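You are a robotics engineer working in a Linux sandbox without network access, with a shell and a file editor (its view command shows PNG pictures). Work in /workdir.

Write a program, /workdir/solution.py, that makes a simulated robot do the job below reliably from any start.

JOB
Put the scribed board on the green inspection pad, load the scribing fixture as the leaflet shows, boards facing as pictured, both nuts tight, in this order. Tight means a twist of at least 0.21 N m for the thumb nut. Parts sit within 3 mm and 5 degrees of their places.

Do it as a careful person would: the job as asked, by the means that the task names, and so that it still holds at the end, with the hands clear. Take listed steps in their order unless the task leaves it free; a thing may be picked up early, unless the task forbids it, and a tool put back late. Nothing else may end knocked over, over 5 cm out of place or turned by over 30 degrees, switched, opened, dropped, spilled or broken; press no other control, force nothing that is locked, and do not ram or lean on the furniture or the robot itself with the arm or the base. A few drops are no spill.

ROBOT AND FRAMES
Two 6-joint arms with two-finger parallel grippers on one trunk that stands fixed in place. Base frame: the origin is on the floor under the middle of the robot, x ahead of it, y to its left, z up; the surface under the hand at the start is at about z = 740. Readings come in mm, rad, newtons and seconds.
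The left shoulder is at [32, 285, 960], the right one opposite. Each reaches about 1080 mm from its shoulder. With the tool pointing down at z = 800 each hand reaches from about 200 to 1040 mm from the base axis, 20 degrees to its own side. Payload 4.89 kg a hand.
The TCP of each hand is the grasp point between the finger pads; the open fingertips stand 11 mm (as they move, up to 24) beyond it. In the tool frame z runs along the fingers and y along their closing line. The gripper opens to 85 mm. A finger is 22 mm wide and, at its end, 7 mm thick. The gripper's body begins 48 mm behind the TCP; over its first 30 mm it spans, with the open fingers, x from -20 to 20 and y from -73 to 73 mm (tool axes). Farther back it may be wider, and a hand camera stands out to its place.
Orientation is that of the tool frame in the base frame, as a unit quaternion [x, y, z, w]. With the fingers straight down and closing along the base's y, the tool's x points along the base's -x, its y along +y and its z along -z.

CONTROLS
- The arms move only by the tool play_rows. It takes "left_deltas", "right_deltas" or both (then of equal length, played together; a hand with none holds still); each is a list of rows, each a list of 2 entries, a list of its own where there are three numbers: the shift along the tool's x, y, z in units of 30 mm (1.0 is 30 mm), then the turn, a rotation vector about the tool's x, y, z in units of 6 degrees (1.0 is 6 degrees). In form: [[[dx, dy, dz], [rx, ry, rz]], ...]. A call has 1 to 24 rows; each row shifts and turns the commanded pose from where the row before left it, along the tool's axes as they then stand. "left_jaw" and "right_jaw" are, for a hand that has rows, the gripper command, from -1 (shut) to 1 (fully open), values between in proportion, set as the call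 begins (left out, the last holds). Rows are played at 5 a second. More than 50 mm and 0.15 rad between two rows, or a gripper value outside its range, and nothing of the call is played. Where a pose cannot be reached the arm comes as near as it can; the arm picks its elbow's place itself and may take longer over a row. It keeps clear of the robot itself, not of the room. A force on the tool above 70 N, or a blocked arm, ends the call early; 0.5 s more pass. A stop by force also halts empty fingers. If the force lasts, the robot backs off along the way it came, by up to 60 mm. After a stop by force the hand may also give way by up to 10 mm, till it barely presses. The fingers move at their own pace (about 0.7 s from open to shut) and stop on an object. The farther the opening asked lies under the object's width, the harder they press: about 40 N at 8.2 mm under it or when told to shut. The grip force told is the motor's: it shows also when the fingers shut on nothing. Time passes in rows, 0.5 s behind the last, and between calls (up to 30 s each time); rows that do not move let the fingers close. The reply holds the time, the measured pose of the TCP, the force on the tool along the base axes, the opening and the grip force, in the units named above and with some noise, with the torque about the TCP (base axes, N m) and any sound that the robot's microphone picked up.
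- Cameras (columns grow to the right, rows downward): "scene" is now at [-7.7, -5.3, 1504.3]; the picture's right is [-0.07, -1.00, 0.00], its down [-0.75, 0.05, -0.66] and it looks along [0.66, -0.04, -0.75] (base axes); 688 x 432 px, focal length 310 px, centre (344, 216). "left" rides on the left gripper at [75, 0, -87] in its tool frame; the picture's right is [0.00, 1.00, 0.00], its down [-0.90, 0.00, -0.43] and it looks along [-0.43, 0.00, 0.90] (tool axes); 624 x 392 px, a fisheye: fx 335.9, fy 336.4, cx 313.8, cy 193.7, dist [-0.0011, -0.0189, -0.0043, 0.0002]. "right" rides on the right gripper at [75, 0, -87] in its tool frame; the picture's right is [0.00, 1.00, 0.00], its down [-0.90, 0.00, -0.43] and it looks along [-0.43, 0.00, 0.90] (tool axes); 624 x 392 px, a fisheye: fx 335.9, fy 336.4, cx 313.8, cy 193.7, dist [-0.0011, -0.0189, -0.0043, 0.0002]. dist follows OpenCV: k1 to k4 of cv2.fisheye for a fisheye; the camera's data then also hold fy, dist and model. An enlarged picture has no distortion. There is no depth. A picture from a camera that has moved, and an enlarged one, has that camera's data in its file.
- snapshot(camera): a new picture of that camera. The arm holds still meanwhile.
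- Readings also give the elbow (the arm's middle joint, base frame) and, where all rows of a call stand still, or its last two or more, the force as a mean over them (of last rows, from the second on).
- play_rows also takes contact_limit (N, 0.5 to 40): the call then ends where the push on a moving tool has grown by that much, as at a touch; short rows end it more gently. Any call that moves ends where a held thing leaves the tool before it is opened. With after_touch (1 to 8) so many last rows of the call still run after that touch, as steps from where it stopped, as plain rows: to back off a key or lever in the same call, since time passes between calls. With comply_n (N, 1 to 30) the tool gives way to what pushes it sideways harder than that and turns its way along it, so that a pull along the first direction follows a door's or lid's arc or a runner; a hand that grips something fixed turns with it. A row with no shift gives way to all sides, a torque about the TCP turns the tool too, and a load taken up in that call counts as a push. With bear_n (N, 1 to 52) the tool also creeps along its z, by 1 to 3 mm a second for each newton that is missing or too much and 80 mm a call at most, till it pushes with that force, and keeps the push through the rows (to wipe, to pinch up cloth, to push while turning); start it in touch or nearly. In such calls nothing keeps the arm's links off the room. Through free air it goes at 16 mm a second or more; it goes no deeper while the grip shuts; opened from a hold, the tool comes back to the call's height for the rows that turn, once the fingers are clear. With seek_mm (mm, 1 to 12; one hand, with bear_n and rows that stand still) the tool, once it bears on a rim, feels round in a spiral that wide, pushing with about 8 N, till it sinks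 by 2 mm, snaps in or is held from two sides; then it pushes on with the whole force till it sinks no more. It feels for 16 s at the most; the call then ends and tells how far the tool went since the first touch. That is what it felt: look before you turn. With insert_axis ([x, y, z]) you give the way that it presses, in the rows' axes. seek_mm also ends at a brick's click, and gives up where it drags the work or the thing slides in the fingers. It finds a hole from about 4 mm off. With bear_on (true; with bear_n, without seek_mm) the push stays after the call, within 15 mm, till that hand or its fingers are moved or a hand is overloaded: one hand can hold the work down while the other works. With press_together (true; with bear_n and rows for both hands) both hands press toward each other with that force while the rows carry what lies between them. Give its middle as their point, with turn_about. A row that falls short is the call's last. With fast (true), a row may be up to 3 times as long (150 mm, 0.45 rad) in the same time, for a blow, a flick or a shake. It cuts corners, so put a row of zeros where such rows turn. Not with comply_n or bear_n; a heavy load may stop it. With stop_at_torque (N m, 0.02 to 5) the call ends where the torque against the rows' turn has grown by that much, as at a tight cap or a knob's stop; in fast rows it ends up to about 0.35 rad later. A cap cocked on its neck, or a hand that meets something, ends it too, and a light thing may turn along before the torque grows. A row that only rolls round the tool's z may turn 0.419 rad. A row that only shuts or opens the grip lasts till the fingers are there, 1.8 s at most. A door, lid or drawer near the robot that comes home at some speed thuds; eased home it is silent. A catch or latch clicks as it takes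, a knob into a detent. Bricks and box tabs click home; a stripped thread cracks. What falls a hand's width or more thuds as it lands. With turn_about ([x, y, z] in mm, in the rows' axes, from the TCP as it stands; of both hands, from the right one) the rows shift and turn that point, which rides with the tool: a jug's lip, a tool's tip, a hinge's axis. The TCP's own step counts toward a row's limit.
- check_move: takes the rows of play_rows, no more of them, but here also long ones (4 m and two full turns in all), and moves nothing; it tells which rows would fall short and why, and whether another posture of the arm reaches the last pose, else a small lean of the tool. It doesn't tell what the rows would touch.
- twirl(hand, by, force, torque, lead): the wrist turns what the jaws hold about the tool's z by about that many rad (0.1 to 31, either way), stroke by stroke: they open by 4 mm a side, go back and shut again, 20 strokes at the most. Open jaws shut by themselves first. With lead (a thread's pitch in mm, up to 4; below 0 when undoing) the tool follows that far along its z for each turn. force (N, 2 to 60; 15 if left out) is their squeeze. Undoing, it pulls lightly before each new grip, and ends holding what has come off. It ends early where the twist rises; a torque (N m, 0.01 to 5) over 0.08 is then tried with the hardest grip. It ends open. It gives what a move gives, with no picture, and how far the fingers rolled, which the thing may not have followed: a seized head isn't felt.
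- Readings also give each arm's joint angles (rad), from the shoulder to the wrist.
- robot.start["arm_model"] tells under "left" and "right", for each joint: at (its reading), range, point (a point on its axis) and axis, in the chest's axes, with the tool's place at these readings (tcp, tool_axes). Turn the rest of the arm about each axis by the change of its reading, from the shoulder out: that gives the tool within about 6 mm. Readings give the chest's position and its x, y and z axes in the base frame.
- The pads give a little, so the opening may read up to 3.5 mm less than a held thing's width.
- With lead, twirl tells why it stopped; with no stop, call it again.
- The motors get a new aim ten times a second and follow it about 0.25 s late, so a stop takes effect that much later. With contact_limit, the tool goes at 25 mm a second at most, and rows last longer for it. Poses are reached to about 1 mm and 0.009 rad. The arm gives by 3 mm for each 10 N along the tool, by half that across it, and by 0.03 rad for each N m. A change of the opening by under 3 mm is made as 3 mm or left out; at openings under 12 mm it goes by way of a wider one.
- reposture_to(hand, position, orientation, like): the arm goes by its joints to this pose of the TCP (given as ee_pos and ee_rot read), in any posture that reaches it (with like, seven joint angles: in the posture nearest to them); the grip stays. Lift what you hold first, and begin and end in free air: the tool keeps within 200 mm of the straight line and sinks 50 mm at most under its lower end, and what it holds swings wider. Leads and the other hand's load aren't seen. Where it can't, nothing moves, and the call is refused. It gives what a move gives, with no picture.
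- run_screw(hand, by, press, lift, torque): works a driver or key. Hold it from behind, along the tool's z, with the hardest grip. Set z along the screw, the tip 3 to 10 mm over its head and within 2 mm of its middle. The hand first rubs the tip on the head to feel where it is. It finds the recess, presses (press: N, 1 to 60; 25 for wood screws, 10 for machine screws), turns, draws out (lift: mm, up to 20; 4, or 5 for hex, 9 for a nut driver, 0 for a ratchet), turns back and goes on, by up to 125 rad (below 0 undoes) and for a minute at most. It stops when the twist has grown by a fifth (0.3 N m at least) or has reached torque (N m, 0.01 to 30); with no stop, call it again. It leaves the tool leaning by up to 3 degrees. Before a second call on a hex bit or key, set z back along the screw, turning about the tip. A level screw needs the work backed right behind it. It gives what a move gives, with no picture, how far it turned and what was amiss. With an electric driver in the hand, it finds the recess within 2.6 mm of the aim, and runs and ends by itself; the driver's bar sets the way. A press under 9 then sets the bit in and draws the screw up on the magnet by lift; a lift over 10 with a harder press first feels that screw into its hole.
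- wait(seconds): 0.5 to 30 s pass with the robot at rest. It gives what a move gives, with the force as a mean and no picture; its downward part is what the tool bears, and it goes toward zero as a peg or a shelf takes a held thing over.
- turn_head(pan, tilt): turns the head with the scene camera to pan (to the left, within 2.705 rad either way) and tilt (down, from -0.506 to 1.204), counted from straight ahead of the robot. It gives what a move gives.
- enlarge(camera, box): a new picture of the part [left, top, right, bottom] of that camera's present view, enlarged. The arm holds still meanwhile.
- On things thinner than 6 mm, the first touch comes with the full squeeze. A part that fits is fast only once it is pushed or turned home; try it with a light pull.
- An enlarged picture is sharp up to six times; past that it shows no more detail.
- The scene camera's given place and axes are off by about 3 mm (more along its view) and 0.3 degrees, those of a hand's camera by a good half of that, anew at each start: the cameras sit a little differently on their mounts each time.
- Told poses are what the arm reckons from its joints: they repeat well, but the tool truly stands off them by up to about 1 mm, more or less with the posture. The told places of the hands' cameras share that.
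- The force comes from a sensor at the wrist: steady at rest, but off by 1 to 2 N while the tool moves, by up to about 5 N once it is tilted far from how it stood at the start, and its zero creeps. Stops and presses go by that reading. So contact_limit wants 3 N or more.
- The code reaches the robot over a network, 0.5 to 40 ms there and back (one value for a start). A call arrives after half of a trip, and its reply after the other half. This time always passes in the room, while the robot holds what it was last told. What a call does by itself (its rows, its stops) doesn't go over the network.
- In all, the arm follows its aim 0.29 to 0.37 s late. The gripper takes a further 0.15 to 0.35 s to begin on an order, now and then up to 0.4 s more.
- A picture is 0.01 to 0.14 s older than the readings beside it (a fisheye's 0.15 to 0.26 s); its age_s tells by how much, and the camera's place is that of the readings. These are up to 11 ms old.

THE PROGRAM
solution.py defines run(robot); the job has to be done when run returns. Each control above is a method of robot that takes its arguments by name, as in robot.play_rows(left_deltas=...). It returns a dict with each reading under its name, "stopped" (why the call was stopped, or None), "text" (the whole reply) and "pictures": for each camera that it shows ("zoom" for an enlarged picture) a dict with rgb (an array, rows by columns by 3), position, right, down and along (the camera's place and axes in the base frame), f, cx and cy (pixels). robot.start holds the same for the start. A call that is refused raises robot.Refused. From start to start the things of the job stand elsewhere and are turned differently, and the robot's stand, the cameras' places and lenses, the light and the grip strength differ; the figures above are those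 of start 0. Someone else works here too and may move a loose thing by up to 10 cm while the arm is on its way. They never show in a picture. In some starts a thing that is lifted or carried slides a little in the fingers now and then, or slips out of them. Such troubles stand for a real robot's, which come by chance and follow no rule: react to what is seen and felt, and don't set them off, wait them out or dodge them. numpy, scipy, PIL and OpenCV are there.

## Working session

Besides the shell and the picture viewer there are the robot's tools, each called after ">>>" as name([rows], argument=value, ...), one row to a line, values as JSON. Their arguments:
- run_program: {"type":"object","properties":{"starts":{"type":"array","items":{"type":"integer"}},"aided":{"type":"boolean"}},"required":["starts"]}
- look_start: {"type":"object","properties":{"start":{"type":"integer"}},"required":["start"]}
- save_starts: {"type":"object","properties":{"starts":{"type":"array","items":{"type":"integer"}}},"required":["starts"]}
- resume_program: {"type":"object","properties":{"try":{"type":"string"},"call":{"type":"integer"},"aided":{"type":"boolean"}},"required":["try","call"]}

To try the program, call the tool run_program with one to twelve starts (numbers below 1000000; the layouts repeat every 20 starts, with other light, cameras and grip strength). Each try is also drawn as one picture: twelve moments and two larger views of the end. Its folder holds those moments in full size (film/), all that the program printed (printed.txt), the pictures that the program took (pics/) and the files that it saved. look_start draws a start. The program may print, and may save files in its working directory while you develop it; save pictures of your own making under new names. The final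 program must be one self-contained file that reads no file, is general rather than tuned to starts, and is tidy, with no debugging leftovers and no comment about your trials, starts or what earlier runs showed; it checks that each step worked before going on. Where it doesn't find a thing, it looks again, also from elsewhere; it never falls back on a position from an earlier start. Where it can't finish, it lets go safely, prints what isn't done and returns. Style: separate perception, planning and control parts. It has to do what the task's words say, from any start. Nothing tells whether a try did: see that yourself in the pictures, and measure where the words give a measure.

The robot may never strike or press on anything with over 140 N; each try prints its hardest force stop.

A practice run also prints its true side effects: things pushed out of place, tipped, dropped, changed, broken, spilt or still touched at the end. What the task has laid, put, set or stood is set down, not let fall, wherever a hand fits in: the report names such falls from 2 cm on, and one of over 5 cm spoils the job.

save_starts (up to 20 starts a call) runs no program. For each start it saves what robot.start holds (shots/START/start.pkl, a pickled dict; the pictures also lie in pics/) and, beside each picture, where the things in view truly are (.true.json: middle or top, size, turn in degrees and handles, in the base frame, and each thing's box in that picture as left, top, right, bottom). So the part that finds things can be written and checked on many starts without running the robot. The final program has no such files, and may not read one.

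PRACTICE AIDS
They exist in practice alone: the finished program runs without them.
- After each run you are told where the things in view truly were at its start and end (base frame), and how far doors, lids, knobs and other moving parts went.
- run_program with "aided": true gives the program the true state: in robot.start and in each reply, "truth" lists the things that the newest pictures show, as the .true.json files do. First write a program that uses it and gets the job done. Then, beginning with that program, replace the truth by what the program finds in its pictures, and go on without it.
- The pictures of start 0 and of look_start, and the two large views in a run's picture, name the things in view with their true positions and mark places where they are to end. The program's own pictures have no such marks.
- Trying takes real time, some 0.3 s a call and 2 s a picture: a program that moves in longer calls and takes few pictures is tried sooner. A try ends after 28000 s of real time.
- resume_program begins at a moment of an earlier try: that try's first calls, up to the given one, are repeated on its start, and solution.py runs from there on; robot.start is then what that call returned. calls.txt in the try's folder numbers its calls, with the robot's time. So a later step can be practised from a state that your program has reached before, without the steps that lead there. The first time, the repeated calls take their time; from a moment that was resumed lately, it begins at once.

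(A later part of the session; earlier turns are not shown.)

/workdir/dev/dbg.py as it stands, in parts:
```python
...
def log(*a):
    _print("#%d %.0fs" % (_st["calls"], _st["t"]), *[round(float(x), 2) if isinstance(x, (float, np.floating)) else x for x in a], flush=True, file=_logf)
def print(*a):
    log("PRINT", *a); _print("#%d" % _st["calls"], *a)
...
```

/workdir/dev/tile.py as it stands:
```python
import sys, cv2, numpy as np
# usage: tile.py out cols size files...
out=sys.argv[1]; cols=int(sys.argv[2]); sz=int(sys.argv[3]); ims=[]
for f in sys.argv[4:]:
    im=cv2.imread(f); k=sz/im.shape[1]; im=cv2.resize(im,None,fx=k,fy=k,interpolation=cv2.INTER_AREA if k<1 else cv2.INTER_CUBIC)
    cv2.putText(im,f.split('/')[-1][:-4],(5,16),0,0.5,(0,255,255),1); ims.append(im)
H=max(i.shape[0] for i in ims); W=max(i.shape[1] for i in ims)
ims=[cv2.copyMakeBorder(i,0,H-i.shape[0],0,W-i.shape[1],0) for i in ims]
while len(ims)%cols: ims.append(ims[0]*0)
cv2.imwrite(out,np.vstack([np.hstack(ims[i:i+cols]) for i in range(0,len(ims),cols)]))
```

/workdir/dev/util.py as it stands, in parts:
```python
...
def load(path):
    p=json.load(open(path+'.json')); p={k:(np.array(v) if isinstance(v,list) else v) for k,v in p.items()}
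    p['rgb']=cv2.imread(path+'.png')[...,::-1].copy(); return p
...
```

```bash
cd /workdir; cut -c1-200 runs/012_start2/log.txt | awk -F'[# ]' '($2>194 && $2<226) || ($2>328 && $2<352)'; echo; cut -c1-200 runs/012_start4/log.txt | awk -F'[# ]' '($2>48 && $2<80) || ($2>300 && $2<360)'
```

```text
#196 261s measure board [545.21 268.77 778.57|0.7 0.6 146.0] rel [0.35 0.65 0.23|0.9 0.3 -0.1] [1.0] tool [0.06 -0.02 -16.23|0.9 0.5 -0.1] open 37.9
#197 266s STOP stopped in row 19 (left hand): the held thing left the tool; the commanded pose is now the measured one [723.6, 117.5, 819.7] [470.7, -430.1, 1040.1]
#197 266s PRINT Trying again: the left hand did not arrive: stopped in row 19 (left hand): the held thing left the tool; the commanded pose is now the measured one
#197 266s checkpoint
#201 271s checkpoint
#207 276s recognise board [724. 117.] ['[751.79 29.93 765.98|-0.0 0.4 0.3]', '[606.59 231.98 760.39|-0.2 0.1 -33.8]'] [1.0, 1.0, 0.5, 0.28, 0.5, 0.49, 0.45, 0.38, 0.55, 0.39, 0.41, 0.2, 0.41, 0.41, 0.
#207 276s grasp copper board [606.59 231.98 777.04|0.0 0.0 -33.8] dz 16.65 [38.0, 50.0, 9.3]
#211 282s measure board [607.08 232.38 760.24|0.0 0.3 -33.8] rel [0.18 0.60 -0.15|0.0 0.3 -0.1] [1.0] tool [-0.18 0.11 -34.06|0.0 0.4 -0.1] open 50.0
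#213 286s feel False [ 0.32 -0.38 -0.19] [0.2 0.2 0.3]
#217 289s measure board [606.99 232.34 777.98|0.0 0.5 -33.8] rel [0.14 0.18 -0.26|0.0 0.2 0.0] [1.0] tool [-0.37 0.30 -16.82|0.0 0.6 -0.1] open 37.9
#219 293s measure board [751.27 94.47 781.69|-0.1 -0.1 0.0] rel [0.17 0.00 0.32|0.1 -0.2 -0.0] [1.0] tool [-0.19 0.30 -16.50|0.1 0.4 -0.1] open 37.9
#221 297s feel False [ 0.47 -0.14  2.09] [ 0.7 -0.2  2.8]
#223 298s measure board [751.44 94.24 766.48|-0.0 -0.0 0.0] rel [-0.20 0.08 -0.51|0.0 -0.0 -0.0] [1.0] tool [-0.40 0.38 -17.01|0.1 0.4 -0.1] open 37.9
#332 421s recognise board [600. 470.] [] []
#336 424s recognise board [600. 280.] [] []
#340 427s recognise board [600.  90.] ['[679.64 29.49 765.78|0.3 1.4 -0.1]'] [0.65, 0.25, 0.71, 0.38, 1.0, 0.4, 0.37, 0.63, 0.38, 0.63, 0.16, 0.72, 0.38, 0.19, 0.19, 0.16]
#344 431s recognise board [ 600. -100.] [] [0.92, 0.42, 0.92, 0.55, 0.52, 0.2, 0.51, 0.31]
#347 434s PRINT Trying again: the left hand did not arrive: out of reach
#347 434s checkpoint
#351 438s PRINT Trying again: the left hand did not arrive: out of reach
#351 438s checkpoint

#49 73s feel True [-0.46  0.44  5.96] [-0.6  0.   0.2]
#51 75s calib [15, 6, 9, 15, 15, 15] [1.00 -1.15 0.42|0.5 -0.1 0.4] [765.92 -19.68 764.26|0.0 0.0 -0.4] 0.15
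#51 75s checkpoint
#57 81s recognise pad [614. -17.] ['[615.02 -19.44 741.76|-0.0 0.0 -0.4]'] [0.91]
#61 84s recognise nut [746. -20.] ['[809.70 10.57 769.27|1.1 -1.0 0.0]'] [0.55, 0.69, 0.34]
#61 84s grasp thumb nut [809.70 10.57 788.88|0.0 0.0 0.0] dz 19.62 [27.6, 39.6, 1.0]
#65 89s measure nut [809.91 10.91 768.80|-0.1 -0.7 0.0] rel [0.21 0.34 -0.46|-0.1 -0.7 0.0] [0.92] tool [-0.03 0.20 -35.90|-0.4 -0.4 -0.1] open 40.0
#70 96s feel False [-0.11 -0.31 -0.12] [-0.3  0.  -0.3]
#74 100s measure nut [810.33 10.29 786.57|-0.3 -1.0 0.0] rel [-0.12 0.02 0.07|-0.1 -0.2 -0.0] [0.95] tool [0.05 -0.33 -19.43|-0.1 -0.7 -0.1] open 27.2
#76 104s measure nut [619.58 139.47 769.64|-0.4 -0.2 0.3] rel [-0.04 0.04 -0.23|-0.2 -0.1 0.0] [0.93] tool [0.01 -0.29 -19.67|-0.2 -0.9 -0.1] open 27.2
#303 402s measure pin [574.88 -223.43 788.75|0.3 0.6 -0.0] rel [0.39 -0.07 1.23|0.3 0.6 -0.0] [0.83] tool [1.58 -0.54 -32.95|0.3 0.6 -0.1] open 22.0
#307 408s feel False [-0.08  0.63  0.21] [0.  0.6 0.6]
#311 412s measure pin [574.97 -223.47 806.68|-0.0 0.5 0.0] rel [0.30 0.26 -0.07|-0.3 -0.1 -0.0] [0.94] tool [0.36 -0.27 -4.42|-0.0 0.6 -0.1] open 10.0
#313 418s measure pin [715.34 93.53 822.05|0.2 0.3 -0.6] rel [0.15 -0.11 0.08|0.0 -0.0 -0.0] [1.0] tool [0.52 -0.38 -4.35|-0.0 0.6 -0.1] open 10.0
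#318 426s feel True [-0.65 -0.53  1.89] [-0.7 -0.1  1. ]
#320 427s measure pin [714.46 93.21 798.08|0.3 -3.4 -0.1] rel [0.39 -0.02 -0.68|0.2 -3.3 -0.0] [0.47, 0.88] tool [0.90 -0.40 -5.03|0.2 -2.7 -0.1] open 10.0
#324 431s measure pin [714.62 93.19 797.83|0.3 3.6 -0.1] rel [0.14 -0.02 -0.26|0.0 7.0 -0.0] [0.57, 0.72] tool [1.10 -0.38 -35.09|0.2 4.3 -0.1] open 20.8
#324 431s PRINT Trying again: the locating pin does not rest in its place
#324 431s checkpoint
#328 436s checkpoint
#334 442s recognise holder [714.  93.] [] [0.24, 0.17, 0.14, 0.17, 0.15, 0.36, 0.17]
#334 442s recognise pin [714.  93.] [] [0.24, 0.17, 0.14, 0.17, 0.15, 0.36, 0.17]
#338 446s recognise holder [ 603. -188.] ['[556.88 -244.36 755.86|0.0 0.0 51.3]', '[535.46 -270.78 755.75|-0.0 0.0 51.3]'] [0.97, 0.52, 0.51, 0.43, 0.61, 0.6, 0.49, 0.5]
#338 446s recognise pin [ 603. -188.] ['[602.15 -188.20 788.19|-0.2 0.7 0.0]'] [0.97, 0.52, 0.51, 0.43, 0.61, 0.6, 0.49, 0.5, 0.0, 0.05, 0.32, 0.64, 0.0, 0.0, 0.0, 0.12]
#338 446s recognise holder [ 557. -244.] ['[556.54 -244.08 756.01|0.0 -0.0 51.1]', '[536.36 -269.75 755.76|-0.0 0.0 51.3]', '[577.99 -218.14 755.75|-0.0 -0.0 50.9]'] [0.8, 0.52, 0.52, 0.64, 0.6]
#338 446s grasp locating pin [602.15 -188.20 792.34|0.0 0.0 0.0] dz 4.14 [10.0, 22.0, 12.2]
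#342 451s measure pin [602.70 -188.30 789.12|0.3 0.1 0.0] rel [0.55 -0.10 0.93|0.3 0.1 0.0] [0.83] tool [-0.03 0.23 -35.78|0.2 -0.0 0.0] open 22.4
#345 457s feel False [ 0.3  -0.2   0.34] [-0.4 -0.2  1. ]
#349 461s measure pin [602.54 -188.99 807.14|0.7 0.3 -0.0] rel [0.24 -0.48 0.22|0.4 0.2 -0.0] [0.97] tool [-0.05 -0.30 -4.26|0.6 0.2 0.0] open 10.0
#351 466s measure pin [713.77 90.13 824.40|-2.3 9.2 -0.5] rel [1.01 -0.07 0.95|-1.5 9.0 -0.0] [0.29, 0.91] tool [0.97 -0.38 -3.31|-0.9 9.2 0.0] open 10.0
#352 467s PRINT Trying again: the right hand did not arrive: out of reach
#352 467s checkpoint
#354 470s PRINT Trying again: the right hand did not arrive: out of reach
#354 470s checkpoint
#358 480s feel True [ 0.1  0.4 48.1] [-0.5  0.5  1.4]
```

```bash
cd /workdir && A=runs/012_start2; B=runs/012_start4; python3 dev/tile.py out/a.png 4 330 $A/d207_r0*.jpg $A/d207_r1*.jpg $A/d340_r1*.jpg $B/d061_r0*.jpg $B/d303*.jpg $B/d311*.jpg $B/d313*.jpg $B/d320*.jpg $B/d324*.jpg $B/d349*.jpg $B/d351*.jpg $B/d338_r0_pin.jpg
```

```text
(no output)
```

View /workdir/out/a.png

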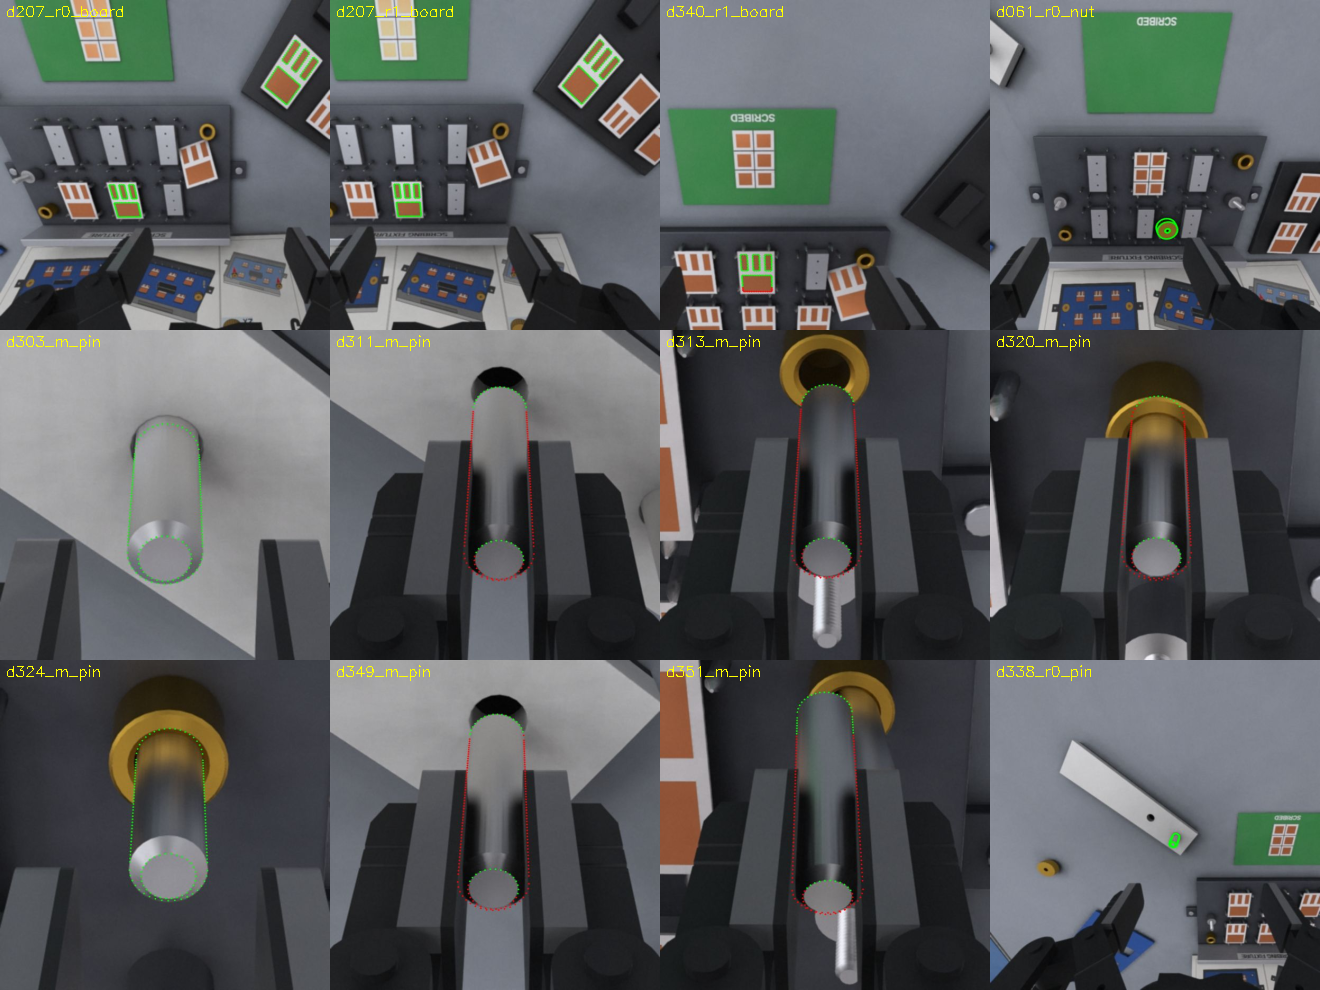

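```bash
cd /workdir && cat > dev/slides.py <<'EOF'
import sys,re,glob
for d in sorted(glob.glob('/workdir/runs/%s*'%sys.argv[1])):
    try: L=open(d+'/log.txt').read().split('\n')
    except: continue
    for l in L:
        m=re.search(r'measure (\w+) \[.*?\] rel \[(.*?)\|(.*?)\] (\[.*?\]) tool \[(.*?)\] open (.*)',l)
        if m:
            p=[abs(float(x)) for x in m[2].split()]; r=[abs(float(x)) for x in m[3].split()]
            w={'board':38,'pin':10,'nut':27.3,'mask':14}.get(m[1],0)
            if abs(float(m[6])-w)<3 and (max(p)>1.3 or max(r)>1.8): print(d.split('/')[-1],l[:170])
EOF
python3 dev/slides.py 012; cut -c1-200 runs/012_start3/log.txt | awk -F'[# ]' '($2>345)' | grep -v checkpoint | head -60; grep calib runs/012*/log.txt | cut -c6-160 | awk 'NR%2==0'
```

```text
012_start1 #137 176s measure board [750.68 30.40 777.58|-0.2 -0.4 0.3] rel [-0.22 0.12 -2.31|-0.2 -0.4 0.1] [0.97] tool [-0.13 0.39 -18.92|-0.8 0.0 -179.9] open 38.1
012_start1 #253 322s measure board [675.34 237.62 775.68|0.4 0.8 -5.6] rel [0.57 0.67 -1.77|0.4 0.6 -0.0] [1.0] tool [0.91 0.12 -19.72|0.2 0.6 0.0] open 38.1
012_start1 #289 370s measure pin [664.11 142.83 798.30|-0.8 -2.9 0.0] rel [0.14 -0.08 0.05|-0.5 -3.0 -0.0] [0.0, 0.86] tool [0.48 0.52 -4.20|-0.9 -2.5 0.0] open 10.1
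012_start1 #319 410s measure pin [768.03 -83.24 797.86|-0.9 -3.0 0.0] rel [-0.05 0.06 -0.29|-0.9 -3.2 -0.0] [0.36, 0.82] tool [0.12 0.83 -4.45|-1.2 -2.9 0.0] open 10.1
012_start3 #284 379s measure pin [714.70 92.86 795.13|-0.0 -2.6 -0.0] rel [1.70 0.13 -2.46|-0.1 -2.7 0.0] [0.58, 0.73] tool [1.95 -0.57 -8.48|0.5 -2.3 0.1] open 9.9
012_start3 #308 409s measure pin [817.57 -132.48 820.52|0.6 -4.7 -0.0] rel [1.18 0.04 -1.11|0.3 -4.6 -0.0] [0.47, 0.76] tool [-0.11 -0.43 -4.58|0.1 -3.7 -0.0] open 9.9
012_start3 #313 417s measure pin [818.03 -133.40 796.00|1.2 -1.7 -0.0] rel [0.82 -0.29 -1.54|1.1 -1.5 0.0] [0.54, 0.93] tool [0.80 -0.72 -6.06|1.1 -5.2 0.0] open 9.9
012_start4 #320 427s measure pin [714.46 93.21 798.08|0.3 -3.4 -0.1] rel [0.39 -0.02 -0.68|0.2 -3.3 -0.0] [0.47, 0.88] tool [0.90 -0.40 -5.03|0.2 -2.7 -0.1] open 10.0
012_start4 #351 466s measure pin [713.77 90.13 824.40|-2.3 9.2 -0.5] rel [1.01 -0.07 0.95|-1.5 9.0 -0.0] [0.29, 0.91] tool [0.97 -0.38 -3.31|-0.9 9.2 0.0] open 10.0
#349 468s measure mask [764.17 -19.91 773.00|-0.0 -0.2 -0.1] rel [0.14 -0.36 0.18|0.1 -0.0 -0.0] [1.0] tool [1.03 -0.83 -55.70|-0.4 -0.2 90.0] open 25.1
#355 476s recognise nut [ 556. -348.] ['[652.21 -394.39 753.32|0.5 -2.0 0.4]', '[549.47 -352.33 753.82|1.4 -1.7 -2.3]'] [0.93, 0.87, 0.87, 0.13]
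#355 476s recognise holder [ 566. -216.] ['[566.55 -215.05 755.89|-0.0 -0.0 104.6]'] [1.0, 0.81]
#355 476s grasp thumb nut [549.47 -352.33 767.44|0.0 0.0 -2.3] dz 13.62 [27.6, 39.6, 9.3]
#359 481s measure nut [549.97 -353.65 754.73|-0.0 -0.4 -2.3] rel [0.54 -1.29 0.90|-0.0 -0.4 0.0] [0.92] tool [0.82 -1.38 -33.88|-0.1 -0.0 0.1] open 39.9
#363 486s feel False [ 0.53  0.05 -0.44] [-0.1 -0.1  0.7]
#367 490s measure nut [550.07 -354.18 772.35|0.0 -0.9 -2.3] rel [0.32 -0.43 -0.38|0.0 -0.6 0.0] [0.94] tool [-0.16 -0.52 -13.65|-0.1 -1.2 -0.5] open 28.1
#370 498s measure nut [761.72 93.61 813.40|0.2 -0.4 0.6] rel [-0.28 0.01 0.05|0.2 -0.3 0.0] [0.93] tool [-0.44 -0.51 -13.61|0.1 -1.5 -0.5] open 28.1
#373 502s feel False [0.49 0.32 0.73] [3.4 0.3 1.5]
#375 504s measure nut [764.57 93.12 797.48|0.1 -0.3 -0.0] rel [0.01 -0.10 0.18|-0.0 -0.0 0.0] [0.93] tool [-0.44 -0.60 -13.43|0.0 -1.5 -0.5] open 28.1
#376 544s twirl {'by': 9, 'force': 15, 'torque': 0.3, 'lead': 1.0} None [765.00 92.80 808.30|1.4 1.8 24.7] ['fingers rolled: 9.006', 'strokes: 5']
#377 544s measure nut [764.85 93.24 792.55|0.4 -0.4 0.1] rel [0.85 0.33 5.07|0.3 -0.5 -0.0] [0.18, 0.82] tool [0.54 0.07 -15.75|-0.1 -2.6 -24.6] open 42.2
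#377 544s measure nut [764.83 93.23 792.60|0.3 -0.3 0.1] rel [0.83 0.31 0.12|0.2 -0.3 -0.0] [0.83] tool [0.51 0.07 -15.69|-0.3 -2.5 -24.6] open 42.2
#377 544s measure nut [764.75 93.20 792.72|0.2 -0.3 0.1] rel [0.76 0.27 -4.76|0.1 -0.3 0.0] [0.86] tool [0.43 0.08 -15.58|-0.3 -2.5 -24.6] open 42.2
#379 546s feel False [ 0.1  -0.12  0.28] [0.9 0.4 0.4]
#380 601s twirl {'by': 15, 'force': 15, 'torque': 0.3, 'lead': 1.0} None [764.70 92.50 803.40|-0.6 -0.5 -114.2] ['fingers rolled: 14.992', 'strokes: 6']
#381 601s measure nut [763.23 92.40 790.34|-0.3 0.0 0.1] rel [-0.77 -0.51 2.87|-0.4 -0.0 0.0] [0.89] tool [0.57 -1.16 -13.08|-0.0 -0.8 114.3] open 41.4
#381 601s measure nut [763.26 92.46 790.43|-0.2 -0.0 0.1] rel [-0.74 -0.47 -2.05|-0.4 -0.1 -0.0] [0.92] tool [0.51 -1.16 -12.99|0.0 -0.8 114.3] open 41.4
#381 601s measure nut None rel None [0.36, 0.44] tool None open 41.4
#384 604s feel False [-0.5  -0.02  0.1 ] [0.3 0.8 0.6]
#385 667s twirl {'by': 15, 'force': 15, 'torque': 0.3, 'lead': 1.0} None [765.00 92.90 801.80|-0.5 0.5 -73.3] ['fingers rolled: 14.992', 'strokes: 6']
#386 667s measure nut [763.90 91.98 787.77|0.2 -0.3 0.1] rel [-0.10 -0.94 0.30|0.0 -0.4 0.0] [0.92] tool [0.68 -1.20 -14.03|-0.1 -0.9 73.4] open 41.4
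#386 667s measure nut [763.87 92.12 787.99|0.3 -0.4 0.1] rel [-0.12 -0.82 -4.48|0.2 -0.4 -0.0] [0.92] tool [0.54 -1.19 -13.81|0.0 -1.0 73.4] open 41.4
#386 667s measure nut None rel None [0.31, 0.42] tool None open 41.4
#388 670s feel False [-0.2   0.28 -0.6 ] [ 0.8 -0.3 -0.1]
#389 717s twirl {'by': 15, 'force': 15, 'torque': 0.3, 'lead': 1.0} the twist at the wrist rose to the torque asked for [765.00 93.30 798.10|-0.5 0.3 0.1] ['fingers rolled: 8.919', 'strokes: 5']
#391 718s measure nut [764.65 93.09 786.87|0.2 -0.1 0.1] rel [0.66 0.16 -0.60|0.1 -0.2 0.0] [0.93] tool [-0.23 -0.12 -36.43|0.7 -0.4 -0.0] open 41.4
#397 726s recognise nut [ 652. -394.] ['[650.93 -394.92 755.43|1.7 -1.4 -5.9]'] [0.89, 0.89, 0.14]
#397 726s grasp thumb nut [650.93 -394.92 769.04|0.0 0.0 -0.9] dz 13.62 [27.6, 39.6, 99.0]
#401 730s measure nut [651.92 -395.25 755.20|0.3 -0.3 -5.9] rel [1.01 -0.23 -0.23|0.3 -0.3 -0.0] [0.92] tool [1.59 -0.98 -36.21|0.5 -0.1 -5.0] open 40.3
#404 735s feel False [ 0.08  0.05 -0.71] [0.4 0.2 0.9]
#408 739s measure nut [651.98 -395.67 772.00|0.4 -1.0 -5.9] rel [0.24 -0.71 -0.49|0.1 -0.7 0.0] [0.93] tool [0.18 -0.83 -13.39|0.2 -1.4 -4.9] open 28.1
#410 744s measure nut [764.32 -133.46 812.87|0.7 -0.1 -5.0] rel [-0.26 0.31 -0.33|0.0 -0.1 0.0] [0.93] tool [-0.05 -0.50 -13.73|0.2 -1.5 -4.9] open 28.1
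#415 750s feel False [-0.03 -0.37  0.44] [0.2 0.3 0. ]
#417 752s measure nut [764.61 -133.49 796.57|0.1 -0.2 -4.9] rel [0.18 -0.00 0.00|-0.1 -0.0 0.0] [0.94] tool [0.14 -0.52 -13.72|0.1 -1.6 -4.9] open 28.1
#418 792s twirl {'by': 9, 'force': 15, 'torque': 0.3, 'lead': 1.0} None [765.60 -132.30 809.20|-0.3 1.8 24.5] ['fingers rolled: 9.006', 'strokes: 5']
#419 792s measure nut [764.89 -132.95 792.70|0.3 -0.4 0.1] rel [0.49 0.14 5.87|0.2 -0.5 0.0] [0.24, 0.86] tool [-0.39 -0.21 -16.52|1.4 -2.0 -24.4] open 42.6
#419 792s measure nut [764.86 -132.98 792.78|0.3 -0.3 0.1] rel [0.46 0.10 0.94|0.1 -0.3 0.0] [0.88] tool [-0.43 -0.22 -16.45|1.3 -1.8 -24.4] open 42.6
#419 792s measure nut [764.76 -133.02 792.94|0.1 -0.2 0.1] rel [0.37 0.04 -3.89|-0.0 -0.3 -0.0] [0.9] tool [-0.54 -0.22 -16.28|1.2 -1.7 -24.4] open 42.6
#421 794s feel False [-0.1  -0.42 -0.19] [0.8 0.3 0.7]
#422 848s twirl {'by': 15, 'force': 15, 'torque': 0.3, 'lead': 1.0} None [764.90 -132.70 804.20|0.5 -0.1 -115.3] ['fingers rolled: 14.992', 'strokes: 6']
#423 848s measure nut [763.41 -133.76 789.78|-0.4 -0.1 0.1] rel [-0.99 -0.67 2.95|-0.5 -0.1 0.0] [0.78] tool [1.58 -1.03 -14.41|-0.1 0.3 115.4] open 40.7
#423 848s measure nut [763.35 -133.49 790.40|-0.2 -0.1 0.1] rel [-1.04 -0.42 -1.44|-0.4 -0.2 0.0] [0.9] tool [1.37 -1.18 -13.80|0.0 0.3 115.4] open 40.7
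#423 848s measure nut None rel None [0.13, 0.45] tool None open 40.7
#427 853s feel False [-0.6  -0.12  0.39] [ 0.8 -0.1  0.8]
#428 915s twirl {'by': 15, 'force': 15, 'torque': 0.3, 'lead': 1.0} None [764.90 -133.00 802.50|0.3 -0.8 -75.0] ['fingers rolled: 14.992', 'strokes: 6']
#429 915s measure nut [764.14 -133.91 788.09|0.0 0.0 0.1] rel [-0.26 -0.83 1.26|-0.2 -0.0 -0.0] [0.88] tool [0.49 -1.05 -14.41|0.7 0.5 75.1] open 40.7
#429 915s measure nut [764.11 -133.84 788.20|0.0 0.0 0.1] rel [-0.28 -0.78 -3.63|-0.1 -0.0 0.0] [0.87] tool [0.42 -1.06 -14.30|0.7 0.5 75.1] open 40.7
#429 915s measure nut None rel None [0.33, 0.41] tool None open 40.7
#431 917s feel False [-0.4   0.38 -0.36] [0.5 0.2 0.5]
#432 965s twirl {'by': 15, 'force': 15, 'torque': 0.3, 'lead': 1.0} the twist at the wrist rose to the torque asked for [764.20 -132.50 800.50|0.4 -0.2 -22.7] ['fingers rolled: 7.749', 'strokes: 5']
#434 966s measure nut [764.54 -133.36 786.59|0.2 -0.5 0.1] rel [0.14 -0.28 -0.25|0.0 -0.5 0.0] [0.88] tool [0.55 -0.69 -38.31|-0.1 -0.2 22.8] open 40.7
012_start1/log.txt:#29 39s calib [15, 15, 15, 15, 15, 15] [0.26 2.67 1.69|0.1 0.1 -0.3] [714.93 30.21 763.96|-0.0 0.0 0.1] 0.14
012_start1/log.txt:#51 71s calib [15, 15, 15, 14, 15, 15] [1.40 0.90 1.10|-0.0 -0.1 -0.1] [715.69 29.57 764.16|0.0 0.1 -0.1] 0.11
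012_start2/log.txt:#29 40s calib [15, 12, 15, 14, 15, 15] [2.13 0.89 -2.65|-0.0 0.2 -0.1] [715.34 30.23 764.76|0.0 0.0 0.2] 0.08
012_start2/log.txt:#51 75s calib [15, 15, 15, 15, 14, 15] [-0.27 -0.43 -2.04|0.3 -0.2 0.0] [715.88 29.86 763.76|-0.1 0.1 -0.1] 0.11
012_start3/log.txt:#29 40s calib [15, 15, 15, 14, 15, 15] [1.11 2.35 -0.54|0.2 0.1 -0.1] [764.93 -20.14 764.06|0.0 0.1 0.0] 0.07
012_start3/log.txt:#51 73s calib [15, 15, 15, 14, 14, 15] [-2.26 -0.67 0.74|0.1 0.4 0.0] [764.18 -20.01 764.26|0.2 0.0 0.1] 0.09
012_start4/log.txt:#29 41s calib [15, 15, 15, 14, 14, 15] [-0.51 0.61 -2.67|0.4 -0.0 -0.1] [765.53 -19.73 764.26|-0.0 0.0 0.2] 0.1
012_start4/log.txt:#51 75s calib [15, 6, 9, 15, 15, 15] [1.00 -1.15 0.42|0.5 -0.1 0.4] [765.92 -19.68 764.26|0.0 0.0 -0.4] 0.15
```

```bash
cd /workdir && A=runs/012_start3; grep -E "pin|feel|press" $A/log.txt | awk -F'[# ]' '($2>265 && $2<320)' | cut -c1-170; python3 dev/tile.py out/a.png 4 330 $(ls $A/d2[6-9]*_m_pin.jpg $A/d3[01]*_m_pin.jpg | grep -v -e d27[01] | tail -8)
```

```text
#267 353s recognise pin [ 577. -213.] ['[560.07 -190.25 787.85|-0.5 0.0 -0.0]', '[548.77 -146.31 787.90|0.5 0.4 -0.0]'] [0.97, 0.65, 0.64, 0.51, 0.5, 0.0, 0.05, 0.57, 0.6
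#267 353s grasp locating pin [560.07 -190.25 791.99|0.0 0.0 -0.0] dz 4.14 [10.0, 22.0, 11.9]
#271 358s measure pin [560.22 -190.10 788.28|0.2 0.4 -0.0] rel [0.15 0.15 0.43|0.2 0.4 -0.0] [0.75] tool [1.16 -0.38 -36.01|0.1 0.2 -0.5] open 21.7
#274 363s feel False [-0.22  0.2   0.88] [0.  0.3 0.4]
#278 367s measure pin [560.86 -190.75 805.59|0.8 0.6 -0.0] rel [0.74 -0.86 -0.58|0.6 0.1 -0.0] [1.0] tool [-0.01 -0.87 -5.71|0.6 0.4 0.1] open 9.9
#280 372s measure pin [712.11 93.33 823.20|0.1 0.1 -0.0] rel [0.29 0.15 -0.30|0.0 0.1 -0.0] [0.93] tool [0.27 -0.72 -6.01|0.6 0.4 0.1] open 9.9
#282 378s feel False [ 1.01 -0.07  0.48] [ 1.2 -0.3  0.8]
#284 379s measure pin [714.70 92.86 795.13|-0.0 -2.6 -0.0] rel [1.70 0.13 -2.46|-0.1 -2.7 0.0] [0.58, 0.73] tool [1.95 -0.57 -8.48|0.5 -2.3 0.1] open 9.9
#288 383s measure pin [713.00 92.64 797.06|0.1 3.0 0.0] rel [-1.61 -0.22 2.00|0.2 5.7 -0.0] [0.57, 0.7] tool [0.59 -0.48 -35.75|0.6 3.4 0.1] open 20.5
#294 389s recognise pin [ 549. -146.] ['[548.71 -146.03 788.35|-0.0 0.1 0.0]'] [1.0, 0.67, 0.68, 0.0, 0.08, 0.3, 0.61, 0.06, 0.0, 0.0, 0.09, 0.0, 0.0, 0.24, 0.24]
#294 389s grasp locating pin [548.71 -146.03 792.49|0.0 0.0 0.0] dz 4.14 [10.0, 22.0, 12.4]
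#298 394s measure pin [549.60 -146.47 787.65|0.2 4.3 -0.0] rel [0.89 -0.44 -0.70|0.2 4.3 -0.0] [0.73, 0.85] tool [0.75 -0.22 -36.35|0.4 4.5 0.0] open 22.4
#302 400s feel False [0.49 0.48 0.32] [ 0.5 -0.2  0.6]
#306 404s measure pin [548.57 -146.54 806.75|0.1 5.3 0.0] rel [-0.82 0.03 1.15|-0.1 1.0 0.0] [0.94] tool [-1.27 -0.46 -3.45|-0.2 0.9 -0.0] open 9.9
#308 409s measure pin [817.57 -132.48 820.52|0.6 -4.7 -0.0] rel [1.18 0.04 -1.11|0.3 -4.6 -0.0] [0.47, 0.76] tool [-0.11 -0.43 -4.58|0.1 -3.7 -0.0] open 9.9
#311 416s feel False [ 0.69 -0.1   1.15] [-0.7 -0.3  4.3]
#313 417s measure pin [818.03 -133.40 796.00|1.2 -1.7 -0.0] rel [0.82 -0.29 -1.54|1.1 -1.5 0.0] [0.54, 0.93] tool [0.80 -0.72 -6.06|1.1 -5.2 0.0] open 9.9
#317 421s measure pin [816.52 -133.24 798.58|0.4 -1.2 -0.0] rel [-1.44 0.22 2.62|-0.9 0.6 0.0] [0.75] tool [0.93 -0.70 -30.82|0.2 -4.7 -0.0] open 20.5
```

View /workdir/out/a.png

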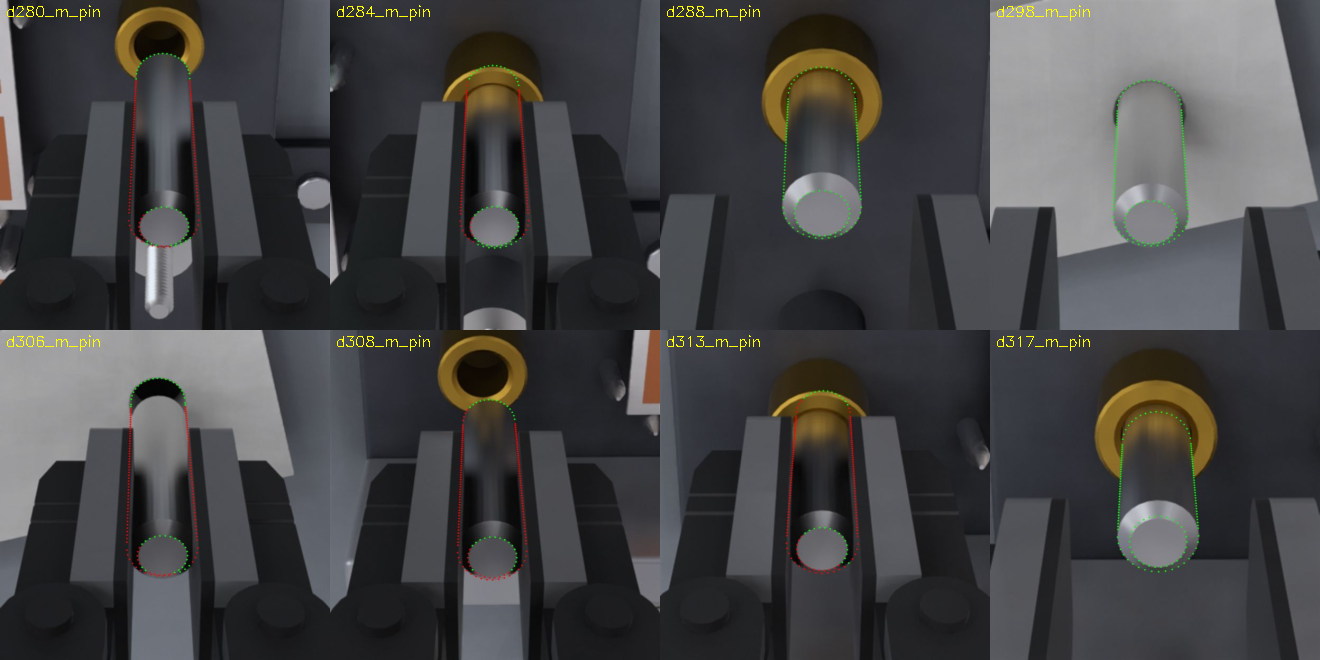

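```bash
cd /workdir && python3 - <<'EOF'
import pickle,numpy as np
np.set_printoptions(precision=3,suppress=True)
s=pickle.load(open('shots/0/start.pkl','rb'))
for side in ('right',):
    m=s['arm_model'][side]
    for k,v in m.items(): print(k,np.array(v))
print(s['chest position'])
EOF
python3 dev/tile.py out/a.png 2 660 $(ls runs/012_start3/film/* | sed -n '3p;9p')
```

```text
at [0.113 0.089 0.    1.739 1.828 1.571 0.113]
range [[-2.967  2.967]
 [-1.658  1.955]
 [ 0.     0.   ]
 [ 0.035  2.862]
 [-1.152  4.765]
 [-2.967  2.967]
 [-3.054  3.054]]
point [[  60.  -420.     0. ]
 [  44.5 -282.9    0. ]
 [  44.5 -282.9    0. ]
 [  96.7 -408.8  423.3]
 [ 473.4 -366.2  323.7]
 [ 459.1 -240.   323.7]
 [ 558.5 -228.7  223.7]]
axis [[ 0.     0.     1.   ]
 [-0.112  0.994  0.   ]
 [ 0.     0.     0.   ]
 [-0.112  0.994  0.   ]
 [ 0.112 -0.994  0.   ]
 [-0.994 -0.112  0.   ]
 [-0.     0.    -1.   ]]
slides [False False False False False False False]
tcp [ 558.4 -228.7   81.6]
tool_axes [[-1. -0.  0.]
 [-0.  1.  0.]
 [-0.  0. -1.]]
[-0.0, -0.0, 959.9]
```

View /workdir/out/a.png

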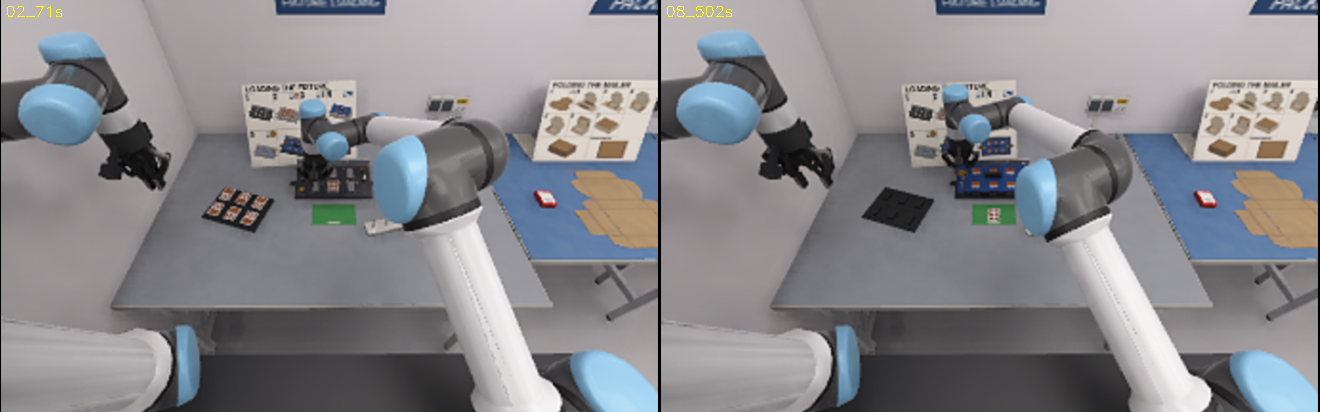

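```bash
cd /workdir && ls -la . src dev runs | head -100 && wc -l src/*.py && cat build.sh resume.sh
```

```text
.:
total 120
drwxr-xr-x 10 agent agent  4096 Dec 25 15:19 .
drwxr-xr-x 22 root  root   4096 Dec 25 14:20 ..
drwxr-xr-x  2 agent agent  4096 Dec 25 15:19 __pycache__
-rwxr-xr-x  1 agent agent   165 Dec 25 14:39 build.sh
drwxr-xr-x  2 agent agent  4096 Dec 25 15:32 dev
drwxr-xr-x  2 agent agent  4096 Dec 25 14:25 out
drwxr-xr-x  2 agent agent  4096 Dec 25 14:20 pics
-rwxr-xr-x  1 agent agent   358 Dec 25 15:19 resume.sh
drwxr-xr-x 26 agent agent  4096 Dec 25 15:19 runs
drwxr-xr-x 22 agent agent  4096 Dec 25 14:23 shots
-rw-r--r--  1 agent agent 71170 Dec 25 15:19 solution.py
drwxr-xr-x  2 agent agent  4096 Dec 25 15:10 src
drwxr-xr-x  3 agent agent  4096 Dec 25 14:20 start0

dev:
total 112
drwxr-xr-x  2 agent agent  4096 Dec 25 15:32 .
drwxr-xr-x 10 agent agent  4096 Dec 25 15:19 ..
-rw-r--r--  1 agent agent  6897 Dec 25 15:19 dbg.py
-rw-r--r--  1 agent agent  1625 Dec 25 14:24 e1.py
-rw-r--r--  1 agent agent  1798 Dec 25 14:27 e2.py
-rw-r--r--  1 agent agent  1563 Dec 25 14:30 e3.py
-rw-r--r--  1 agent agent   982 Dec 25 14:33 e4.py
-rw-r--r--  1 agent agent  1669 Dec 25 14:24 lib0.py
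-rw-r--r--  1 agent agent  1077 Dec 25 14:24 mont.py
-rw-r--r--  1 agent agent 49591 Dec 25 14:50 proto1.py
-rw-r--r--  1 agent agent   546 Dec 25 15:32 slides.py
-rw-r--r--  1 agent agent   566 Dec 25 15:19 sum.py
-rw-r--r--  1 agent agent  1792 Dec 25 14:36 t_scene.py
-rw-r--r--  1 agent agent   640 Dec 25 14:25 tile.py
-rw-r--r--  1 agent agent  2154 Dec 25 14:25 util.py

runs:
total 148
drwxr-xr-x 26 agent agent  4096 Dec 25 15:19 .
drwxr-xr-x 10 agent agent  4096 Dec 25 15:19 ..
drwxr-xr-x  4 agent agent  4096 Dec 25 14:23 002_start0
drwxr-xr-x  4 agent agent  4096 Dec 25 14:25 003_start0
drwxr-xr-x  4 agent agent  4096 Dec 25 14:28 004_start0
drwxr-xr-x  4 agent agent  4096 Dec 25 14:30 005_start0
drwxr-xr-x  4 agent agent  4096 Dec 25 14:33 006_start0
drwxr-xr-x  4 agent agent  4096 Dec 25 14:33 006_start1
drwxr-xr-x  4 agent agent  4096 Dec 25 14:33 006_start2
drwxr-xr-x  4 agent agent  4096 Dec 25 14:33 006_start3
drwxr-xr-x  4 agent agent  4096 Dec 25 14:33 006_start4
drwxr-xr-x  4 agent agent  4096 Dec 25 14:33 006_start5
drwxr-xr-x  4 agent agent  4096 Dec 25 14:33 006_start6
drwxr-xr-x  4 agent agent  4096 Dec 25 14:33 006_start7
drwxr-xr-x  4 agent agent  4096 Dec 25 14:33 006_start8
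drwxr-xr-x  4 agent agent  4096 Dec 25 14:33 006_start9
drwxr-xr-x  4 agent agent 12288 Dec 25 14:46 007_start0
drwxr-xr-x  3 agent agent  4096 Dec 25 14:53 008_start0
drwxr-xr-x  3 agent agent  4096 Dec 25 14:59 009_start0
drwxr-xr-x  4 agent agent  4096 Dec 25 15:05 010_start0
drwxr-xr-x  4 agent agent  4096 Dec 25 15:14 011_start1
drwxr-xr-x  4 agent agent  4096 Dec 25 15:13 011_start2
drwxr-xr-x  4 agent agent 12288 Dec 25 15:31 012_start1
drwxr-xr-x  4 agent agent 12288 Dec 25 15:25 012_start2
drwxr-xr-x  4 agent agent 12288 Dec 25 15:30 012_start3
drwxr-xr-x  4 agent agent 16384 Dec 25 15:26 012_start4

src:
total 80
drwxr-xr-x  2 agent agent  4096 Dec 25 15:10 .
drwxr-xr-x 10 agent agent  4096 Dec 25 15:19 ..
-rw-r--r--  1 agent agent  4847 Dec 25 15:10 10_geometry.py
-rw-r--r--  1 agent agent 23544 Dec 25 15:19 20_perception.py
-rw-r--r--  1 agent agent 11017 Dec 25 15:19 30_planning.py
-rw-r--r--  1 agent agent  5464 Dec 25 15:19 40_control.py
-rw-r--r--  1 agent agent 19401 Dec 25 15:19 50_task.py
  128 src/10_geometry.py
  487 src/20_perception.py
  233 src/30_planning.py
  134 src/40_control.py
  427 src/50_task.py
 1409 total
#!/bin/bash
cd /workdir; cat src/*.py > solution.py; [ "$1" = final ] || cat dev/dbg.py >> solution.py; python3 -m py_compile solution.py && wc -l solution.py; date
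#!/bin/bash
# resume.sh try call [hookfile]
cd /workdir; ./build.sh
python3 - "$@" <<'PY'
import sys,zlib,base64
b=base64.b64encode(zlib.compress(open('runs/%s/state%03d.pkl'%(sys.argv[1],int(sys.argv[2])),'rb').read())).decode()
with open('solution.py','a') as f:
    f.write('_BLOB = "%s"\n'%b)
    if len(sys.argv)>3: f.write(open(sys.argv[3]).read())
PY
```

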